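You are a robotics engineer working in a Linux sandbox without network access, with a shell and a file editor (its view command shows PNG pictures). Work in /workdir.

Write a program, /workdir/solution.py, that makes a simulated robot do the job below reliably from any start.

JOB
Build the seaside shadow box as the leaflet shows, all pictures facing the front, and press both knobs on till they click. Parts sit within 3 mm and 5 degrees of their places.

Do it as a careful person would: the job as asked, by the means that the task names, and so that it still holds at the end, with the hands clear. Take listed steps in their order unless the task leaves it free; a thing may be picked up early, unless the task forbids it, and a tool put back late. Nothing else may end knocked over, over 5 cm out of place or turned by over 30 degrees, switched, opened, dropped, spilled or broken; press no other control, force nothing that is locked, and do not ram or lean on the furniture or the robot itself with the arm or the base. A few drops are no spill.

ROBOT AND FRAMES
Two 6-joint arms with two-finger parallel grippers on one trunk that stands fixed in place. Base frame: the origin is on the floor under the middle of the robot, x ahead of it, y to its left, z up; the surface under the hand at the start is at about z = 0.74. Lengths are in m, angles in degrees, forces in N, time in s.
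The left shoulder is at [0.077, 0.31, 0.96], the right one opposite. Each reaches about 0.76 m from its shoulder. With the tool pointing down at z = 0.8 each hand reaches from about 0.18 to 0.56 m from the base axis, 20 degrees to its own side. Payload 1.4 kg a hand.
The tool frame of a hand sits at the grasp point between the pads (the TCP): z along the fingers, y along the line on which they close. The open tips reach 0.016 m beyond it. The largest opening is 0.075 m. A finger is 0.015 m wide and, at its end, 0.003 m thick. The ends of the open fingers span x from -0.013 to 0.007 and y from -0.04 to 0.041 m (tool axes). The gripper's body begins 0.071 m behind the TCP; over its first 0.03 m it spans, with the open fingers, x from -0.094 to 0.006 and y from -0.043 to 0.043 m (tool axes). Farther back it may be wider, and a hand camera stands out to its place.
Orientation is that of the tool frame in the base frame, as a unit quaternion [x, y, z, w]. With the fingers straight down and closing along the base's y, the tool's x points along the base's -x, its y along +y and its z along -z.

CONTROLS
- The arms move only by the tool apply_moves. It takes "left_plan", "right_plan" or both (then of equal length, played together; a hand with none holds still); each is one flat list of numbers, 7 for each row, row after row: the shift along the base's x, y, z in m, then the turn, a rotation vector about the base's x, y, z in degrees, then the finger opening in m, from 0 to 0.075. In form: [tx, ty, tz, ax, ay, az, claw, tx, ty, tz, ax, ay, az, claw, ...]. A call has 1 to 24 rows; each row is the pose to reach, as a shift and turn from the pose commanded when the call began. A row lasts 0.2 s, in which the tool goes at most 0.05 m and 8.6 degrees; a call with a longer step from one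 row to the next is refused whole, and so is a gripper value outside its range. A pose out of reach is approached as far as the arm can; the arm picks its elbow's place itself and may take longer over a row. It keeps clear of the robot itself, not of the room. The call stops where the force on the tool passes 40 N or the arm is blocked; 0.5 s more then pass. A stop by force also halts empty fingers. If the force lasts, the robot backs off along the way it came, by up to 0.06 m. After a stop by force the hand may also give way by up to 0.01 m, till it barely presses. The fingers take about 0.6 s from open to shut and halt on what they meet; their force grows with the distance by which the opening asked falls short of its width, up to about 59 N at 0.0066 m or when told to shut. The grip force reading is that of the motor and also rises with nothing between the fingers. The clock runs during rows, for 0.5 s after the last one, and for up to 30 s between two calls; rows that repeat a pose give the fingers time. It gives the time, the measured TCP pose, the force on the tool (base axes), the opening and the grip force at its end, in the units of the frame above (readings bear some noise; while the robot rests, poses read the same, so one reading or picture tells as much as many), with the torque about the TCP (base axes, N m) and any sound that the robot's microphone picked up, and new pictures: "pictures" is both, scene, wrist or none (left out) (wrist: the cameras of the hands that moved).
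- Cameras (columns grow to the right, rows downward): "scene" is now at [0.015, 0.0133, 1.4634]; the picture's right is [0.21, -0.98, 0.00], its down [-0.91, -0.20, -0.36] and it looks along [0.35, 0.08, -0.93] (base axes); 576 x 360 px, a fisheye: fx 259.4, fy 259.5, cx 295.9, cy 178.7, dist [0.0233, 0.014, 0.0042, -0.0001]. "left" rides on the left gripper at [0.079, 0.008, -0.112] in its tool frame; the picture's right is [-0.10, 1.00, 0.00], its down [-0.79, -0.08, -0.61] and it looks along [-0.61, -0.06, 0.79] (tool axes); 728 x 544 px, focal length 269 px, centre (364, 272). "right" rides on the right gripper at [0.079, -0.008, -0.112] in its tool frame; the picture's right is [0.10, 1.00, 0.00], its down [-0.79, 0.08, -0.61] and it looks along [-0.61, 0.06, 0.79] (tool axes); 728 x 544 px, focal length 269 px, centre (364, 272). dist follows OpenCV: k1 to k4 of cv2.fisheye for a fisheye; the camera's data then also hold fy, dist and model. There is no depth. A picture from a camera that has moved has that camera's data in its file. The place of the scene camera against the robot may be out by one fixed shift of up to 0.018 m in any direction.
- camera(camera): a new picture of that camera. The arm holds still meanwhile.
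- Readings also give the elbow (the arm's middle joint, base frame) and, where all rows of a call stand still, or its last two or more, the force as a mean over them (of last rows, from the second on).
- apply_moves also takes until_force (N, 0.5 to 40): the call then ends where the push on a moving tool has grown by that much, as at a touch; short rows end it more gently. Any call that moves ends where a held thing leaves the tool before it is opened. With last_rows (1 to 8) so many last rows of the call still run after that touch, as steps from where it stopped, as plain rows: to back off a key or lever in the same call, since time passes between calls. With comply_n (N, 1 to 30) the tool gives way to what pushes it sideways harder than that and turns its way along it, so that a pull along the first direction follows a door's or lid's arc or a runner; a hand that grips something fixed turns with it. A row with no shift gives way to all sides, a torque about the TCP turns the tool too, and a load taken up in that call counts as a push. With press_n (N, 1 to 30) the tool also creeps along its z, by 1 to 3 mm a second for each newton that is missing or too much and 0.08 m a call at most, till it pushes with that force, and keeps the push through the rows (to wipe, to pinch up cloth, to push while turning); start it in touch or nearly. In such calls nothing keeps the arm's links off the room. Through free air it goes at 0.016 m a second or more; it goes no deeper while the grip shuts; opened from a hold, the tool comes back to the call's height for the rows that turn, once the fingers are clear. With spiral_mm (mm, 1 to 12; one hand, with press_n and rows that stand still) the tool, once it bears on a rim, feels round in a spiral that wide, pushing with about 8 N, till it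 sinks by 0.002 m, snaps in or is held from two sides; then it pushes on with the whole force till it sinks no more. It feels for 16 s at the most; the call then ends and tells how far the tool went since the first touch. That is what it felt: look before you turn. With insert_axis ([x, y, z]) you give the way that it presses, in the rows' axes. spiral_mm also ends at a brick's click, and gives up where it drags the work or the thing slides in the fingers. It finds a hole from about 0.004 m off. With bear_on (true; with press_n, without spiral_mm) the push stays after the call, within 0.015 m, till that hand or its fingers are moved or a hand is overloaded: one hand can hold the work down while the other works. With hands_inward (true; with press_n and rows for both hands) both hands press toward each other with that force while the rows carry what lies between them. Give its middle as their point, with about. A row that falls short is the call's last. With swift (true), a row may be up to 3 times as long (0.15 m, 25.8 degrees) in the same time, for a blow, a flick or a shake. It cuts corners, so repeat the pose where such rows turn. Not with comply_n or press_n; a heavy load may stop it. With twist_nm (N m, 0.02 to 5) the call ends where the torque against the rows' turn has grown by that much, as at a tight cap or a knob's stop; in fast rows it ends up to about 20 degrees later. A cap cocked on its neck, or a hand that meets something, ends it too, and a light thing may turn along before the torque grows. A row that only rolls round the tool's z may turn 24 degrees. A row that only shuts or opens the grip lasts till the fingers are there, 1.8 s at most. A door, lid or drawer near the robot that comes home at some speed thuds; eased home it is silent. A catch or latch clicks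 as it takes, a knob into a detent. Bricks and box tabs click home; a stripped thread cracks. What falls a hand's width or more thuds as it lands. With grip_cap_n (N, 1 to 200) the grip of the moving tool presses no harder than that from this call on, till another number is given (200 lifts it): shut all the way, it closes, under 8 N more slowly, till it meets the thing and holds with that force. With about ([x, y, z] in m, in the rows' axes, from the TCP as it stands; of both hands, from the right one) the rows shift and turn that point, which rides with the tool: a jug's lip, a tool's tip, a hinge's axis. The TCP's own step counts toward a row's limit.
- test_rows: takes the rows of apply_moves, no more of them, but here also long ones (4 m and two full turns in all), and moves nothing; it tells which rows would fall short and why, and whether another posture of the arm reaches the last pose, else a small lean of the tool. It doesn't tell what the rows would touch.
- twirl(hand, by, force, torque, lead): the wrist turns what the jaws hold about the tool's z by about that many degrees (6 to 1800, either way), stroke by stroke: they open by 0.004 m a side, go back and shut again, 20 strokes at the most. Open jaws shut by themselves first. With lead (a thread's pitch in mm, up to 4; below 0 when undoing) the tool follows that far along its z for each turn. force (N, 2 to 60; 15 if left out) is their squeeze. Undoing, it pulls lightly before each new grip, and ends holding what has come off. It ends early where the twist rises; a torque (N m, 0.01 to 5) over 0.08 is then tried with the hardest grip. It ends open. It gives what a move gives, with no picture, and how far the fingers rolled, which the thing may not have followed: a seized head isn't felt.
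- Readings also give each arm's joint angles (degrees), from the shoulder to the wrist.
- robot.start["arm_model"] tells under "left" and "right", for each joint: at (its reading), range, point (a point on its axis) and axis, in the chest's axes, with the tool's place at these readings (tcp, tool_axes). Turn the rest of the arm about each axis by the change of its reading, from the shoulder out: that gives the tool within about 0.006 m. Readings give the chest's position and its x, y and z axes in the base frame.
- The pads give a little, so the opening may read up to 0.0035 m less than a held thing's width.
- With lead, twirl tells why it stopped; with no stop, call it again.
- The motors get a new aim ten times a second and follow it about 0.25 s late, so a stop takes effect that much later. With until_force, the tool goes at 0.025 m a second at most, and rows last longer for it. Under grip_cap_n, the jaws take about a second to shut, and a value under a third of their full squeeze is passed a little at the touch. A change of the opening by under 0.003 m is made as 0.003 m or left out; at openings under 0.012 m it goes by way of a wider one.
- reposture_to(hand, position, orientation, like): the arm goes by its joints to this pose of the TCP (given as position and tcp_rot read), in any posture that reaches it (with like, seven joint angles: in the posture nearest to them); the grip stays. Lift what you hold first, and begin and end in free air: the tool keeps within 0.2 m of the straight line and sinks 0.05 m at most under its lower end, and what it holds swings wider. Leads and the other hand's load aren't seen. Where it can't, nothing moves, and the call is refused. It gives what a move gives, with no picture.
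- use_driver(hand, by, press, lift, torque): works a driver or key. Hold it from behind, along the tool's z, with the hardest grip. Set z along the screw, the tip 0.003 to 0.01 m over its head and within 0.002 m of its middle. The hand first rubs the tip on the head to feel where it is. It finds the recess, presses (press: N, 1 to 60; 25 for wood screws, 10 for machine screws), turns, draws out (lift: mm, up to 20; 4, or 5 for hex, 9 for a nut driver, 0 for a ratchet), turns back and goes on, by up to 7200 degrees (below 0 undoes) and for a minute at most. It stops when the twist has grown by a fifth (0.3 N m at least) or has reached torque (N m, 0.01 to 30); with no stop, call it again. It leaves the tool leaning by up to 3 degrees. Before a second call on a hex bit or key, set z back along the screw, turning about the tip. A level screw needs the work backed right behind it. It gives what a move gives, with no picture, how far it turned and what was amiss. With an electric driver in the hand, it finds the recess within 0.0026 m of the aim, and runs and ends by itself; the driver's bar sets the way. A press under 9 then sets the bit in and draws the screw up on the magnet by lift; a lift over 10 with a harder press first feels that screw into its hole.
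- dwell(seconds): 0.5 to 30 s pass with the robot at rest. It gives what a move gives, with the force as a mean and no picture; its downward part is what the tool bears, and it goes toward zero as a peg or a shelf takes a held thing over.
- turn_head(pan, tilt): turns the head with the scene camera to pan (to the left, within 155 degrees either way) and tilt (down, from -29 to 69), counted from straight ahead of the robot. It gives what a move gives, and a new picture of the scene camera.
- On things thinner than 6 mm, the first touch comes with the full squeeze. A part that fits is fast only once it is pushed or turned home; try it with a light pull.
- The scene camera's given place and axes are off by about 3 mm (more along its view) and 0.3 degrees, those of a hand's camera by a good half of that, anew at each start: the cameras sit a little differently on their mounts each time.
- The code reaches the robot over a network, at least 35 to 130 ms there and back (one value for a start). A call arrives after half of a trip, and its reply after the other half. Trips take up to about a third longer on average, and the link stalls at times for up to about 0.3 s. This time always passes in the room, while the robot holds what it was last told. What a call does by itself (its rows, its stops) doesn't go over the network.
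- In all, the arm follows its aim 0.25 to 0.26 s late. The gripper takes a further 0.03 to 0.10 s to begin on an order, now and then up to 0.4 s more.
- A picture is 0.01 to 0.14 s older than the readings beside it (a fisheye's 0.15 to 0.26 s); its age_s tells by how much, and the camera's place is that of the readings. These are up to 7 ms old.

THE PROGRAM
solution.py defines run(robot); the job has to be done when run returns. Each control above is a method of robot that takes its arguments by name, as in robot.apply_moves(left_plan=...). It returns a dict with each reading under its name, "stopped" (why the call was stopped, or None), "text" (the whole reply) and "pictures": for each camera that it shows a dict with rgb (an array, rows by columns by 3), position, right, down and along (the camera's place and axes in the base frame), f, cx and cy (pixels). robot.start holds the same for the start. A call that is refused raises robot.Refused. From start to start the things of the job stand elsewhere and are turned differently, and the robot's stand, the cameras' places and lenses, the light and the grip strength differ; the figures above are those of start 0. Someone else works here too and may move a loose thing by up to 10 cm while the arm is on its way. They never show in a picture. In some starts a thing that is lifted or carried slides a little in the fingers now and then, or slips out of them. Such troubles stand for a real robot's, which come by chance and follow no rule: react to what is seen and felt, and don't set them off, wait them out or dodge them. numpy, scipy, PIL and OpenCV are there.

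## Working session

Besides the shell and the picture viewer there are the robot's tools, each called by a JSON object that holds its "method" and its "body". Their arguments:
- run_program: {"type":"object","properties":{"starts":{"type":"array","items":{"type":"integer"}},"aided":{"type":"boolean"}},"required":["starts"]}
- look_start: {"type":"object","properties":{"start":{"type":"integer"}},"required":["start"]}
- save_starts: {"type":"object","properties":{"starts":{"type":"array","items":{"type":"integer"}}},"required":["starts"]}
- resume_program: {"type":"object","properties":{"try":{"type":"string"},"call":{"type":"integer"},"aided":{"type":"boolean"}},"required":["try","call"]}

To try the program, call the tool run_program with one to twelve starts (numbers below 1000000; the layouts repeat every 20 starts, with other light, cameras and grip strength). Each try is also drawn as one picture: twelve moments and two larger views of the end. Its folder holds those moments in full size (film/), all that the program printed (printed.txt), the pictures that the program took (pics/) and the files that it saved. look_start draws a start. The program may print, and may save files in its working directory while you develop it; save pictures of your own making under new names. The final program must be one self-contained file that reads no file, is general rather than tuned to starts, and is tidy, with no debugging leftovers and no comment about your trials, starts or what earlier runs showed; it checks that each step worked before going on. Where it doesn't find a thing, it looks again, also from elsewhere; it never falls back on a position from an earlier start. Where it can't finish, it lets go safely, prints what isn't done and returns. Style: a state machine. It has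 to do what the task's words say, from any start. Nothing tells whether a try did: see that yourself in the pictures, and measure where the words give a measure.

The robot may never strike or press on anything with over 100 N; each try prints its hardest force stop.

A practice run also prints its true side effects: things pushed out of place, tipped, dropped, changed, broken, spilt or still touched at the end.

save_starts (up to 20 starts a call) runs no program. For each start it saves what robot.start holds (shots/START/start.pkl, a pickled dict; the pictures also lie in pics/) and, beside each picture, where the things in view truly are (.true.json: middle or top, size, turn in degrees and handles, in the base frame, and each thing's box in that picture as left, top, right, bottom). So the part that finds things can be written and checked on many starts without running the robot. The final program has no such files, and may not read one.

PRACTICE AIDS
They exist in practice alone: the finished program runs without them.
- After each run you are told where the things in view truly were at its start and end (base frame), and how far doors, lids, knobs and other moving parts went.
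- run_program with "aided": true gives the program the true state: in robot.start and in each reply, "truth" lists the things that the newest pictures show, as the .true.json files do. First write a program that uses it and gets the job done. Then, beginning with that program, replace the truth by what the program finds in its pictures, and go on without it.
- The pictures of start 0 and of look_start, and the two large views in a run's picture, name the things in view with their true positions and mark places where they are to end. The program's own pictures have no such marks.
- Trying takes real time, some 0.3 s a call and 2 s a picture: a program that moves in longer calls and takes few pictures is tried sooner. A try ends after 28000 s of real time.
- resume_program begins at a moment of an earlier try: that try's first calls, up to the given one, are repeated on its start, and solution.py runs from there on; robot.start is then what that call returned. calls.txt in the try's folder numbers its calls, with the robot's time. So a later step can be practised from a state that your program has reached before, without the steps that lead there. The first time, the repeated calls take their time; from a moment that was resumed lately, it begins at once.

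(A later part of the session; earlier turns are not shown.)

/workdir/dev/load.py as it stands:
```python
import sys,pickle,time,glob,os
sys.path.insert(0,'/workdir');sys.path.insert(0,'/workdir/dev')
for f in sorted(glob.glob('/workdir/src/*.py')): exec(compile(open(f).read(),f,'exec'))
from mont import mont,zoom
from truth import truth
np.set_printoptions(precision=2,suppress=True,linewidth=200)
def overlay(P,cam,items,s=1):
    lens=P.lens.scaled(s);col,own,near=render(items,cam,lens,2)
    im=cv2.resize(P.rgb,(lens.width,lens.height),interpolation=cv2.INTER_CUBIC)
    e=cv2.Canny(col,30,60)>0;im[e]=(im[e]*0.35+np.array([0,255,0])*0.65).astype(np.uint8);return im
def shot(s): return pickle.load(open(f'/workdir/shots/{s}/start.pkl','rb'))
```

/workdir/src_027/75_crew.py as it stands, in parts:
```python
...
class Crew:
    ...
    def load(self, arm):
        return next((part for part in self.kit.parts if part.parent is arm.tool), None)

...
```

```bash
cd /workdir && awk '$1>=552 && $1<=600' runs/027_start47/log.txt | cut -c1-230; echo; awk '$1>=15 && $1<=30' runs/027_start59/log.txt | cut -c1-230
```

```text
 552 1546   reach right (0.237 -0.277 0.806) (0.7 -0.4 -1.2)(0.1 -0.3 -0.1) q (5 7 140 35 90 13) off (-0.1 -0.3 0.2 -2.5 0.4 -0.5) w38.1
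 553 1547   look#145R panel board  500:0.99:0.91 d2.6 (0.8 -2.6 -2.1)(-0.6 -0.0 -0.2) err(-2 -2 -1) y-0.2 t0/0 
 553 1547     spot top frame 500:0.90 d0.6 (-0.3 -0.1 0.0)(-0.0 0.0 -0.1) err(-2 -2 -0) y0.2 t0/0 => 
 553 1547   settle 0 (-0.9 -2.0 -2.8)(-0.1 0.3 -0.4) -> (-0.9 -2.0 -2.8)(-0.1 0.3 -0.4)
 554 1549   glide (0.2 1.1 -0.1)(0.2 0.1 -0.1) w38.1 F(-1.3 -0.8 0.9) T(0.00 0.00 0.01)
 555 1550   look#146R panel board  500:0.93:0.86 d1.2 (-0.3 -0.2 0.1)(-0.1 -0.0 0.1) err(-2 -2 -1) y-0.2 t0/0 
 555 1550     spot top frame 500:0.79 d1.0 (0.0 -0.0 0.0)(0.0 0.0 0.0) err(-2 -2 -0) y0.2 t0/0 => 
 558 1554   settle 3 (-0.3 0.8 -2.2)(0.2 0.1 0.1) -> (1.2 0.3 0.4)(-0.0 -0.5 0.1)
 559 1556   jaws 13.1 (-0.3 -0.0 -0.0)(0.1 -0.1 0.0) F(-0.2 0.1 0.4) T(0.05 0.03 -0.01)
 560 1558   glide (-1.2 -1.1 1.1)(-0.0 0.5 -0.1) w13.1 F(0.1 1.1 -1.8) T(0.01 -0.04 0.01)
 560 1558 STATE carry top frame 
 562 1571   reach right (0.319 -0.018 0.904) (13.0 5.4 -6.2)(0.7 -2.8 -0.3) q (45 39 70 78 90 7) off (-0.1 -0.3 0.2 -2.7 0.4 -0.4) w13.1
 563 1574   seek box False (0.318 -0.019 0.741) 38 err(-2 -2 -0) y0.5 t0/0
 563 1574   look#147R box LOST 500:0.24:0.70/500:0.24:0.70 d2.7 (0.0 0.0 0.0)(0.0 0.0 0.0) err(-2 -2 -0) y0.5 t0/0 BAD:box 500:0.24,beach huts 82:0.23,left side panel 131:0.00
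 564 1581   wait
 565 1585   seek box False (0.318 -0.019 0.741) 38 err(-2 -2 -0) y0.5 t0/0
 565 1585   look#148R box LOST 500:0.27:0.70/500:0.31:0.71 d2.7 (0.0 0.0 0.0)(0.0 0.0 0.0) err(-2 -2 -0) y0.5 t0/0 BAD:box 500:0.31,beach huts 82:0.24,left side panel 131:0.00
 565 1585 TROUBLE the box is not in sight
 565 1585 STATE recover top frame 
 566 1591   jaws 28.2 (-1.4 0.7 -2.0)(-0.1 -0.4 -0.2) F(-0.2 -0.5 -0.1) T(0.02 -0.03 0.02)
 567 1594   jaws 13.1 (0.3 0.4 0.3)(0.0 -0.1 -0.1) F(-1.8 -2.3 1.5) T(-0.24 0.10 -0.02)
 568 1597   glide (-1.2 0.3 2.6)(-0.1 0.0 0.0) w13.1 F(-0.2 0.0 -2.0) T(0.01 -0.04 0.02)
 568 1597 STATE survey top frame 
 570 1607   reach right (0.186 -0.480 0.990) (-0.6 -0.8 -0.3)(-0.2 0.2 -0.1) q (-53 -0 103 80 89 3) off (-0.1 -0.3 0.2 -2.7 0.4 -0.4) w13.1
 571 1610 STATE carry top frame 
 573 1622   reach right (0.318 -0.017 0.904) (6.4 6.7 -9.7)(1.8 -0.7 -0.4) q (46 38 69 77 91 7) off (-0.0 -0.3 0.2 -2.7 0.4 -0.4) w13.1
 574 1625   seek box True (0.317 -0.018 0.740) 38 err(-3 -1 -1) y0.4 t0/0
 574 1626   look#150R box  500:0.43:0.73/500:0.42:0.73/500:0.41:0.73 d4.0 (-0.0 3.3 0.5)(0.9 0.2 -0.0) err(-2 -1 -0) y0.4 t0/0 
 575 1633   seek box True (0.318 -0.018 0.740) 38 err(-2 -1 -1) y0.3 t0/0
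 575 1633   look#151R box  500:0.43:0.73/500:0.43:0.73/500:0.44:0.74 d0.4 (-0.0 0.0 0.0)(0.0 0.0 -0.0) err(-2 -1 -0) y0.4 t0/0 
 575 1634     spot top frame 500:0.85 d6.9 (6.8 -0.0 -1.3)(-0.2 -20.1 0.0) err(-3 -1 -1) y-0.2 t20/19 => (-0.3 -8.7 41.5)(-2.8 -19.4 0.9)
 575 1634 STATE make_way top frame 
 575 1634 STATE put_back top frame 
 577 1648   reach right (0.241 -0.278 0.809) (2.4 -1.5 -14.6)(-0.3 -1.7 1.2) q (2 26 120 59 85 10) off (0.0 -0.3 0.2 -2.7 0.7 -0.3) w13.4
 578 1650   look#152R panel board  500:0.91:0.89 d2.8 (2.2 -2.5 -1.4)(-0.4 -0.3 -0.1) err(-2 -2 -1) y-0.2 t0/0 
 579 1651   look#153R panel board  500:0.94:0.90 d0.4 (-0.1 -0.1 0.1)(0.0 0.0 0.0) err(-2 -2 -1) y-0.2 t0/0 
 579 1651     spot top frame 500:0.06 d7.4 (0.0 0.0 0.0)(0.0 0.0 0.0) err(0 -2 -7) y1.0 t2/38 => (-0.9 4.3 50.2)(0.7 1.4 -1.1)
 579 1651 STATE insert top frame in hand (-3.9 -0.0 1.6)(0.2 -20.5 -0.0) eyes 1
 582 1657   settle 3 (0.9 -4.3 -20.1)(-0.7 -1.4 1.1) -> (3.8 -3.0 -18.6)(-0.0 -1.7 0.7)
 583 1661    TEXT ['stopped in row 9 (right hand): the force on the tool passed its limit at 42 N (the readings are from after the stop); the commanded pose is now the measured one']
 584 1664   wait
 584 1664 TROUBLE the right arm was stopped: stopped in row 9 (right hand): the force on the tool passed its limit at 42 N (the readings are from after the stop); the commanded pose is now the measured one
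 584 1664 STATE recover top frame 
 585 1666   jaws 28.2 (-0.4 -0.1 -0.4)(0.0 -0.3 0.0) F(0.2 -0.1 0.0) T(0.04 0.00 -0.02)
 586 1668   jaws 13.4 (0.0 0.0 0.0)(0.0 0.0 0.0) F(3.4 0.6 4.6) T(-0.17 0.14 0.07)
 588 1677   glide (-7.9 0.3 11.1)(-0.2 1.5 -0.1) w13.4 F(0.0 0.3 -1.7) T(0.01 -0.03 -0.05)
 588 1677 STATE survey top frame 
 589 1684   reach right (0.186 -0.480 0.990) (-6.6 -3.8 8.2)(0.3 1.5 -0.1) q (-52 -0 104 77 90 3) off (-0.0 -0.3 0.2 -2.7 0.5 -0.4) w13.4
 590 1686 STATE make_way top frame 
 590 1687 STATE drag top frame box (0.317 -0.018) 39 -> (0.320 -0.043) 112
 592 1701   reach left (0.369 0.049 0.874) (-1.5 1.2 0.0)(0.6 0.2 0.1) q (39 45 67 72 91 -12) off (-0.4 0.1 0.4 -4.2 -1.2 -1.0) w22.1
 593 1702   look#155L box  500:0.91:0.82 d3.9 (1.5 -0.7 -0.4)(0.0 -0.1 -0.0) err(-2 -1 -0) y0.5 t0/0 
 593 1702   settle 0 (-1.2 2.0 0.3)(0.6 0.2 -0.0) -> (-1.2 2.0 0.3)(0.6 0.2 -0.0)
 594 1706   glide (-0.5 0.1 -0.2)(0.2 0.2 -0.1) w22.1 F(-2.3 1.1 0.1) T(-0.02 0.02 0.02)
 595 1707   look#156L box  500:0.90:0.81 d1.4 (0.0 0.1 -0.2)(0.1 -0.0 0.1) err(-2 -1 -0) y0.6 t0/0 BAD:big wheel 226:0.35
 596 1709   settle 1 (-1.0 -0.3 -2.0)(0.1 0.2 -0.0) -> (1.2 -0.2 1.4)(0.3 -0.4 -0.1)
 597 1712   jaws 2.9 (-0.7 -0.0 0.4)(0.1 -0.2 0.0) F(-3.4 2.5 0.1) T(0.00 -0.02 -0.06)
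 598 1721   glide (-4.1 -3.4 -2.6)(-0.1 0.8 -0.6) w3.2 F(3.1 -1.6 2.5) T(0.09 0.07 -0.36)
 599 1731   glide (-2.9 -1.7 -2.5)(-0.1 0.4 0.1) w3.2 F(3.3 -0.5 0.3) T(-0.02 0.00 -0.36)
 600 1740   glide (-5.6 -2.4 -2.6)(0.1 0.7 -0.1) w2.9 F(3.0 -0.6 2.4) T(-0.01 0.06 -0.32)

  15   59   wait
  16   60   look#5L cutout board  500:0.99:0.98 d12.9 (2.9 -2.6 -1.3)(-0.5 -1.6 3.5) err(1 -4 -1) y-0.3 t0/0 
  16   60   fingers True (2.1 0.3 -0.3)(0.4 0.1 -0.1)
  18   67   reach left (0.524 0.092 0.948) (1.0 1.1 2.0)(0.4 0.1 -0.1) q (30 36 70 55 95 -78) off (0.2 0.0 0.0 -1.1 1.2 -3.5) w75.0
  19   69   look#6L box  500:0.91:0.90 d3.8 (2.5 3.4 2.3)(0.4 -0.4 -0.1) err(1 -4 -1) y-0.5 t0/0 
  19   69   fingers True (2.1 0.4 -0.3)(0.4 0.1 -0.1)
  19   69 STATE arrange surf 
  19   76 STATE drag surf box (0.585 0.054) -89 -> (0.365 0.030) -90
  21   86   reach left (0.526 0.134 0.879) (-0.2 -1.5 -0.8)(-0.5 0.1 0.2) q (19 45 65 52 96 22) off (0.4 0.0 0.0 -0.7 1.2 -3.2) w34.4
  22   89   seek box True (0.501 0.073 0.740) -85 err(1 -3 -1) y0.7 t0/0
  22   89   look#7L box  500:0.03:0.86/500:0.03:0.85/500:0.93:0.90 d2.7 (-18.8 -85.1 0.4)(-0.4 -0.5 4.1) err(1 -4 -1) y0.4 t0/0 
  23   92   wait
  24   97   seek box False (0.585 0.054 0.740) -89 err(85 -22 -1) y-3.4 t0/0
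  24   97   look#8L box LOST 500:0.04:0.85/500:0.03:0.85 d2.7 (0.0 0.0 0.0)(0.0 0.0 0.0) err(85 -22 -1) y-3.4 t0/0 BAD:box 500:0.03
  24   97 TROUBLE the box is not in sight
  24   97 STATE recover surf 
  25  100   jaws 34.4 (-0.4 0.2 -0.6)(-0.1 -0.1 0.1) F(-2.5 0.7 -0.2) T(0.00 0.04 0.01)
  26  101   glide (-1.0 0.9 -0.9)(-0.0 0.0 0.1) w34.4 F(-5.0 2.1 -1.6) T(-0.06 -0.01 0.00)
  27  102   jaws 75.0 (1.1 -0.6 0.5)(0.0 0.3 -0.0) F(0.9 -0.9 0.3) T(-0.07 -0.02 0.00)
  27  102 STATE survey surf 
  29  109   reach left (0.186 0.480 0.990) (-1.6 0.6 -1.2)(-0.1 0.5 -0.0) q (-55 -1 103 78 89 3) off (0.4 0.0 0.0 -0.7 1.2 -3.2) w34.4
  30  114   seek box True (0.500 0.072 0.740) -85 err(0 -4 -1) y0.5 t0/0
  30  114 STATE arrange surf 
  30  116 STATE drag surf box (0.500 0.072) -85 -> (0.365 0.030) -90
```

```bash
cd /workdir && python3 dev/lk.py 027_start44 131,136 120,40,620,420
```

```text
131 [0]
136 [0]
```

View /workdir/v/a.png

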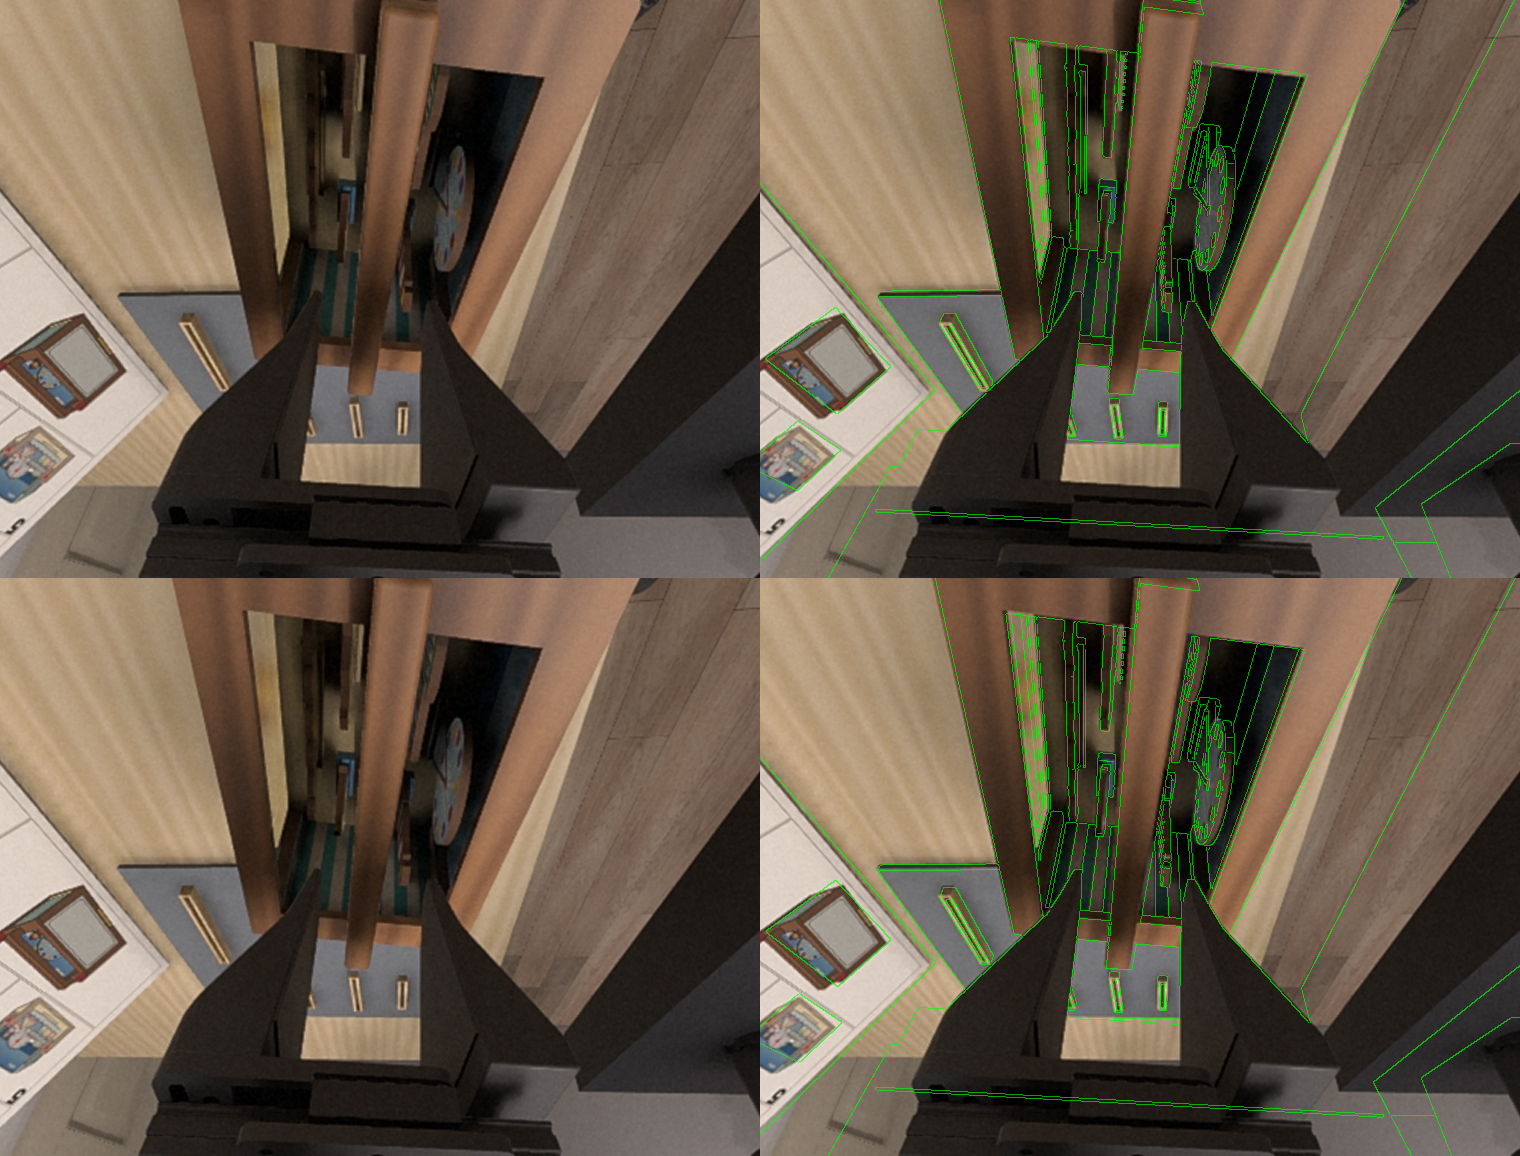

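```bash
cd /workdir && python3 dev/lk.py 027_start47 147,150,153 0,0,728,544; python3 - <<'E'
import pickle,numpy as np
S=pickle.load(open('/workdir/runs/027_start47/snaps.pkl','rb'))
for n in range(145,160):
    t=[t for t in S['looks'][n]['truth'] or [] if t['name']=='top frame']
    print(n,S['looks'][n]['call'],t and {k:t[0][k] for k in ('centre','yaw','tilt')})
E
grep -n "56[0-2] " runs/027_start47/calls.txt | cut -c1-200 | head
```

```text
147 [0]
150 [np.float64(1.1627768706598873)]
153 [np.float64(1.8415109897382091), {'count': 500, 'share': 0.055091336369514465, 'seen': False, 'clear': False, 'missing': True}]
145 553 {'centre': [0.238, -0.275, 0.761], 'yaw': 172.0, 'tilt': 0}
146 555 {'centre': [0.238, -0.275, 0.761], 'yaw': 172.0, 'tilt': 0}
147 563 {'centre': [0.316, -0.03, 0.896], 'yaw': -141.0, 'tilt': 17}
148 565 {'centre': [0.316, -0.03, 0.895], 'yaw': -141.0, 'tilt': 17}
149 571 {'centre': [0.191, -0.48, 0.976], 'yaw': 125.0, 'tilt': 21}
150 574 {'centre': [0.322, -0.027, 0.899], 'yaw': -140.0, 'tilt': 19}
151 575 {'centre': [0.322, -0.026, 0.899], 'yaw': -140.0, 'tilt': 19}
152 578 {'centre': [0.236, -0.271, 0.818], 'yaw': 170.0, 'tilt': 38}
153 579 {'centre': [0.236, -0.271, 0.818], 'yaw': 170.0, 'tilt': 38}
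154 590 {'centre': [0.194, -0.479, 0.972], 'yaw': 125.0, 'tilt': 13}
155 593 {'centre': [0.195, -0.479, 0.972], 'yaw': 125.0, 'tilt': 13}
156 595 {'centre': [0.195, -0.479, 0.972], 'yaw': 125.0, 'tilt': 13}
157 610 {'centre': [0.195, -0.48, 0.973], 'yaw': 125.0, 'tilt': 12}
158 615 {'centre': [0.336, -0.043, 0.898], 'yaw': 111.0, 'tilt': 20}
159 616 {'centre': [0.336, -0.043, 0.898], 'yaw': 111.0, 'tilt': 20}
560:560 1017.9 s apply_moves
561:561 1023.1 s apply_moves
562:562 1025.3 s apply_moves
```

View /workdir/v/a.png

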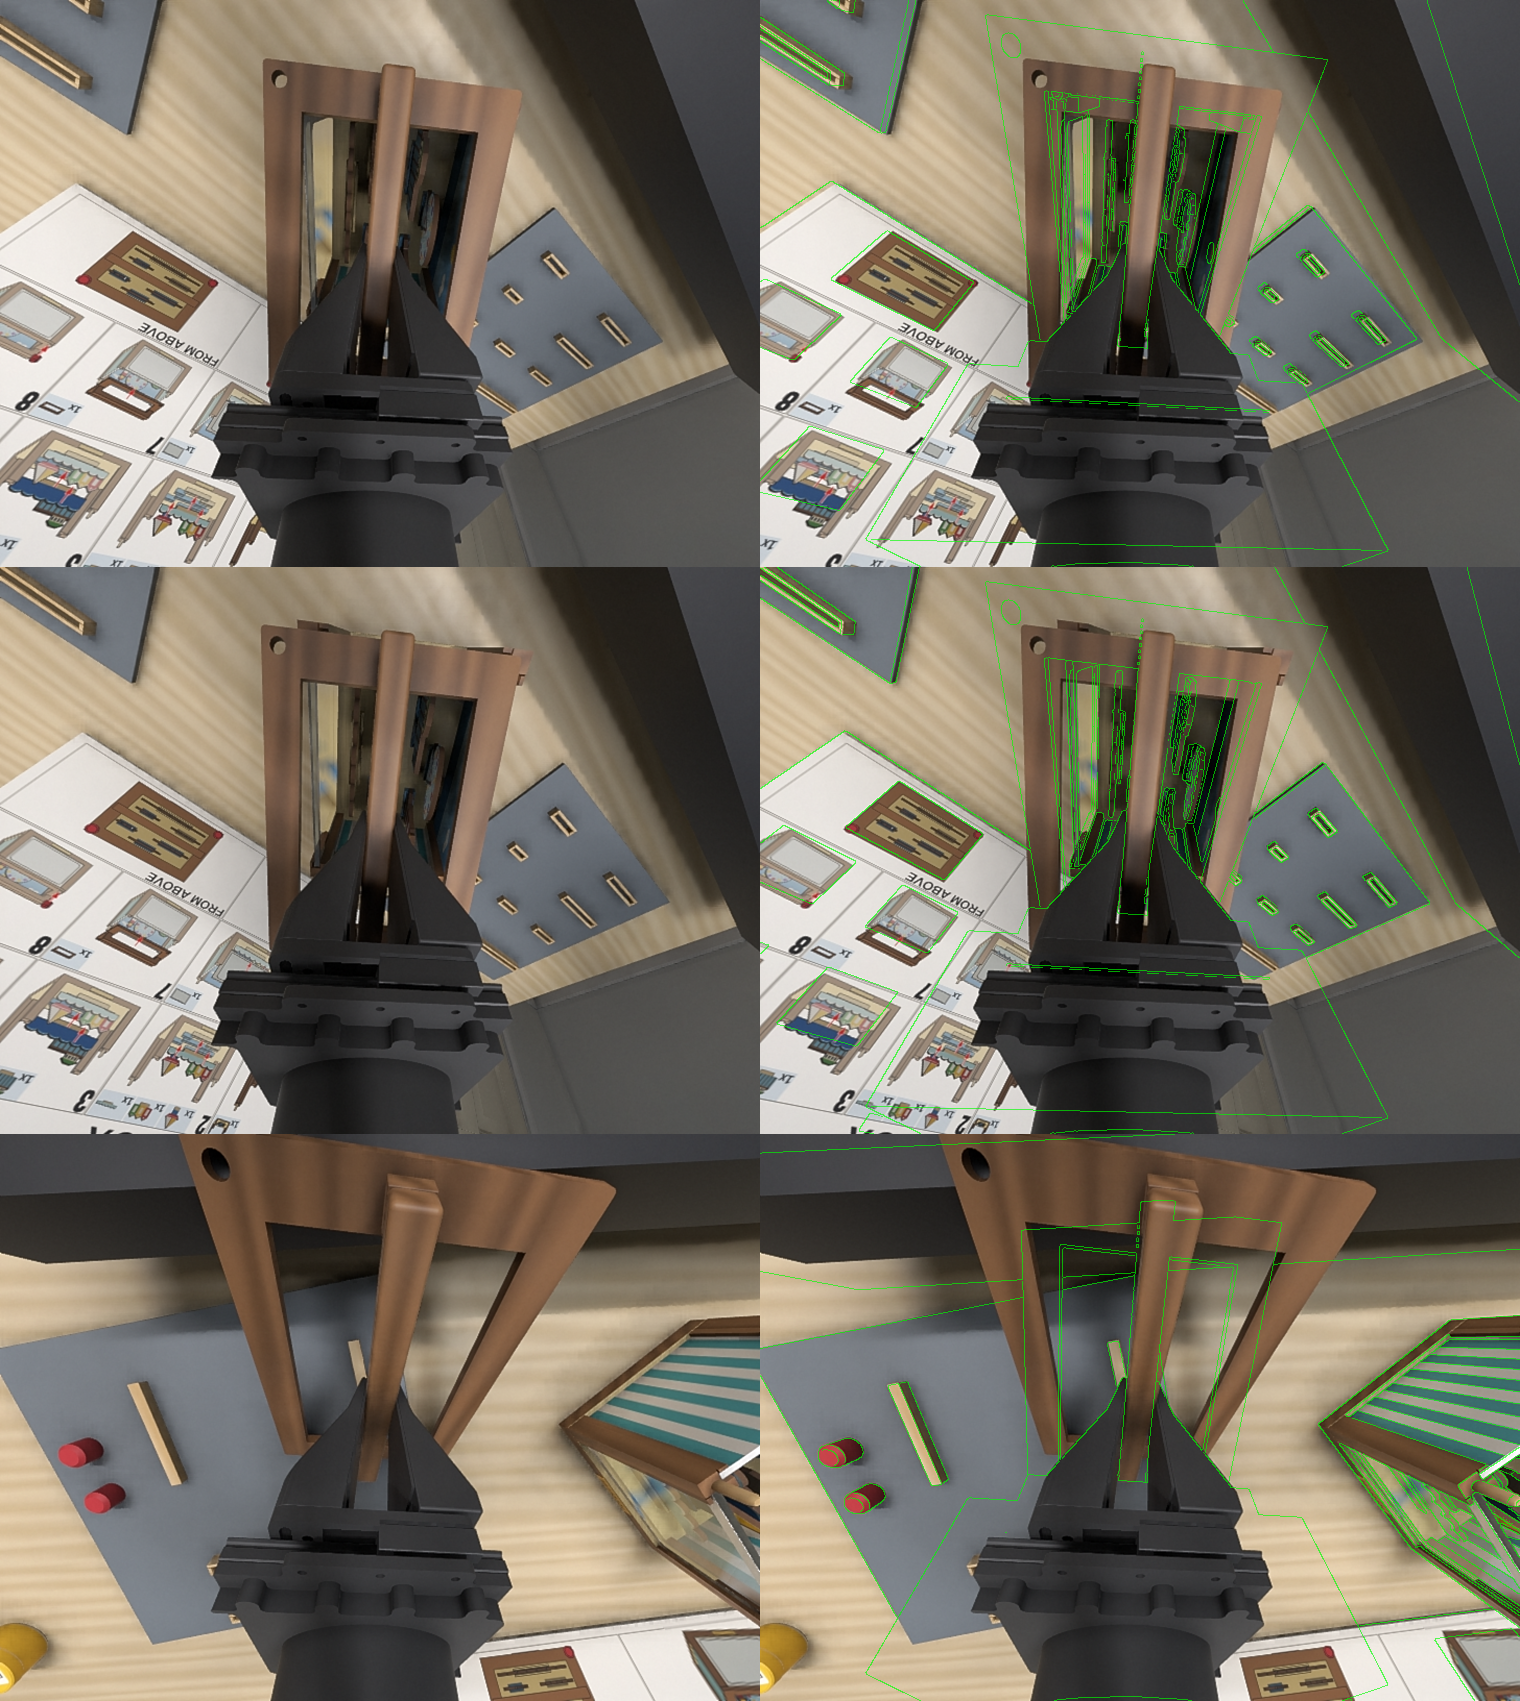

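```bash
cd /workdir && wc -l src/*.py && cat src/00_head.py src/10_geometry.py src/15_chain.py
```

```text
     9 src/00_head.py
    93 src/10_geometry.py
    76 src/15_chain.py
   170 src/20_render.py
   204 src/30_track.py
   270 src/40_parts.py
   137 src/50_belief.py
   206 src/55_view.py
   282 src/60_arm.py
   178 src/65_kit.py
   346 src/70_plan.py
    78 src/72_fitting.py
   280 src/75_crew.py
   386 src/80_job.py
  2715 total
"""Builds the seaside shadow box with two soft arms, guided by the hand cameras."""
import contextlib
import itertools
import operator

import cv2
import numpy as np
from scipy.spatial.transform import Rotation

# ---------------------------------------------------------------------------
# Poses (4 x 4 matrices; lengths in m, angles in degrees unless said otherwise)
# ---------------------------------------------------------------------------
MM = 0.001
by_first = operator.itemgetter(0)


def rotation(vector):
    """Rotation matrix of a rotation vector in radians."""
    return cv2.Rodrigues(np.asarray(vector, float))[0]


def rotation_vector(matrix):
    """Rotation vector, in radians, of a rotation matrix."""
    return Rotation.from_matrix(matrix[:3, :3]).as_rotvec()


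def pose(position=(0, 0, 0), matrix=None):
    result = np.eye(4)
    result[:3, 3] = position
    if matrix is not None:
        result[:3, :3] = matrix
    return result


def shift(x=0.0, y=0.0, z=0.0):
    return pose((x, y, z))


def turn(axis, degrees):
    return pose(matrix=rotation(np.radians(degrees) * np.eye(3)["xyz".index(axis)]))


def inverse(T):
    return pose(-T[:3, :3].T @ T[:3, 3], T[:3, :3].T)


def apply(T, points):
    return np.asarray(points, float) @ T[:3, :3].T + T[:3, 3]


def nudge(step):
    """The pose of a small step: three shifts, then a rotation vector in radians."""
    return pose(step[:3], rotation(step[3:]))


def step_of(T):
    return np.r_[T[:3, 3], rotation_vector(T)]


def cross_matrix(v):
    return np.array([[0, -v[2], v[1]], [v[2], 0, -v[0]], [-v[1], v[0], 0.0]])


def adjoint(T):
    """Carries a small step from the frame T into the frame that T is given in."""
    result = np.zeros((6, 6))
    result[:3, :3] = result[3:, 3:] = T[:3, :3]
    result[:3, 3:] = cross_matrix(T[:3, 3]) @ T[:3, :3]
    return result


def heading(T):
    return np.degrees(np.arctan2(T[1, 0], T[0, 0]))


def tilt(T):
    return np.degrees(np.arccos(np.clip(T[2, 2], -1, 1)))


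def wrap(degrees, period=360):
    return (degrees + period / 2) % period - period / 2


def arc_between(A, B):
    """The rotation vector, in radians, that turns the pose A into B."""
    return rotation_vector(B[:3, :3] @ A[:3, :3].T)


def blend(A, B, share):
    """The pose that share of the way from A to B."""
    return pose(A[:3, 3] + share * (B[:3, 3] - A[:3, 3]), rotation(share * arc_between(A, B)) @ A[:3, :3])


def gap(A, B):
    """Distance (m) and angle (degrees) between two poses."""
    return np.linalg.norm(A[:3, 3] - B[:3, 3]), np.degrees(np.linalg.norm(arc_between(A, B)))


def within(A, B, distance, degrees):
    return np.less(gap(A, B), (distance, degrees)).all()


# ---------------------------------------------------------------------------
# Arm kinematics
# ---------------------------------------------------------------------------
JOINTS = [0, 1, 3, 4, 5, 6]


def spins(axis, radians):
    """Rotation matrices about one axis, one for each angle."""
    K = cross_matrix(axis)
    radians = np.asarray(radians)[..., None, None]
    return np.eye(3) + np.sin(radians) * K + (1 - np.cos(radians)) * (K @ K)


def swing(axis, a, b):
    """The angle about the axis, in radians, that takes direction a toward direction b."""
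    return np.arctan2(np.cross(a, b) @ axis, (a * b).sum(-1) - (a @ axis) * (b @ axis))


class Chain:
    """One arm: a swivel, three parallel hinges, and a wrist whose two axes meet."""

    def __init__(self, start, side):
        model, chest = start["arm_model"][side], pose(start["chest position"], np.array(start["chest axes"]).T)
        self.rest, self.limits = np.array(model["at"])[JOINTS], np.array(model["range"])[JOINTS]
        self.points = apply(chest, model["point"])[JOINTS]
        self.axes = np.array(model["axis"])[JOINTS] @ chest[:3, :3].T
        self.axes /= np.linalg.norm(self.axes, axis=1)[:, None]
        self.tool = chest @ pose(model["tcp"], Rotation.from_matrix(np.array(model["tool_axes"]).T).as_matrix())
        self.wrist = self.points[5] + self.axes[5] * ((self.points[4] - self.points[5]) @ self.axes[5])

    def forward(self, angles):
        """The tool's pose, each joint's place, and the tool's step (own frame) for a radian of each joint."""
        T, places, axes = np.eye(4), [], []
        for point, axis, angle in zip(self.points, self.axes, np.radians(angles - self.rest)):
            places.append(apply(T, point))
            axes.append(T[:3, :3] @ axis)
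            R = rotation(axis * angle)
            T = T @ pose(point - R @ point, R)
        T, places, axes = T @ self.tool, np.array(places), np.array(axes)
        return T, places, np.vstack([(np.cross(axes, T[:3, 3] - places) @ T[:3, :3]).T, (axes @ T[:3, :3]).T])

    def to_wrist(self, poses):
        """The way from the swivel to the wrist, at tool poses."""
        return poses[..., :3, :3] @ apply(inverse(self.tool), self.wrist) + poses[..., :3, 3] - self.points[0]

    def radius(self, poses):
        """How far the wrist is from the swivel's axis, near which the arm cannot be steered."""
        return np.linalg.norm(self.to_wrist(poses)[..., :2], axis=-1)

    def solve(self, poses, offsets=0.0):
        """Joint angles (less offsets) for tool poses, and the degrees to spare (below 0: out of reach)."""
        poses = np.asarray(poses)
        swivel, hinge, _, _, bend, roll = self.axes
        base, shoulder, elbow, knuckle = self.points[:4]
        wrist = self.to_wrist(poses)
        first = swing(swivel, self.wrist - base, wrist)
        back = spins(swivel, -first)
        rest = back @ poses[..., :3, :3] @ self.tool[:3, :3].T
        pointing = rest @ roll
        a, b = hinge @ roll, hinge @ np.cross(bend, roll)
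        fifth = np.sign(b) * (np.arcsin(np.clip(pointing @ hinge, -1, 1)) - np.arcsin(a))
        pitch = swing(hinge, spins(bend, fifth) @ roll, pointing)
        sixth = swing(roll, bend, spins(bend, -fifth) @ spins(hinge, -pitch) @ rest @ bend)
        span = (back @ wrist[..., None])[..., 0] + base - spins(hinge, pitch) @ (self.wrist - knuckle) - shoulder
        upper, fore = elbow - shoulder, knuckle - elbow
        sizes = np.linalg.norm(upper), np.linalg.norm(fore)
        cosine = ((span ** 2).sum(-1) - sizes[0] ** 2 - sizes[1] ** 2) / (2 * sizes[0] * sizes[1])
        third = np.arccos(np.clip(cosine, -1, 1)) - swing(hinge, upper, fore)
        second = swing(hinge, upper + spins(hinge, third) @ fore, span)
        angles = np.stack([first, second, third, pitch - second - third, fifth, sixth], -1)
        middle = self.limits.mean(1)
        angles = middle + wrap(self.rest + np.degrees(angles) - offsets - middle)
        spare = np.minimum(angles - self.limits[:, 0], self.limits[:, 1] - angles).min(-1)
        return angles, np.minimum(spare, np.minimum((0.97 - cosine) * 100, (self.radius(poses) - 0.13) * 200))
```

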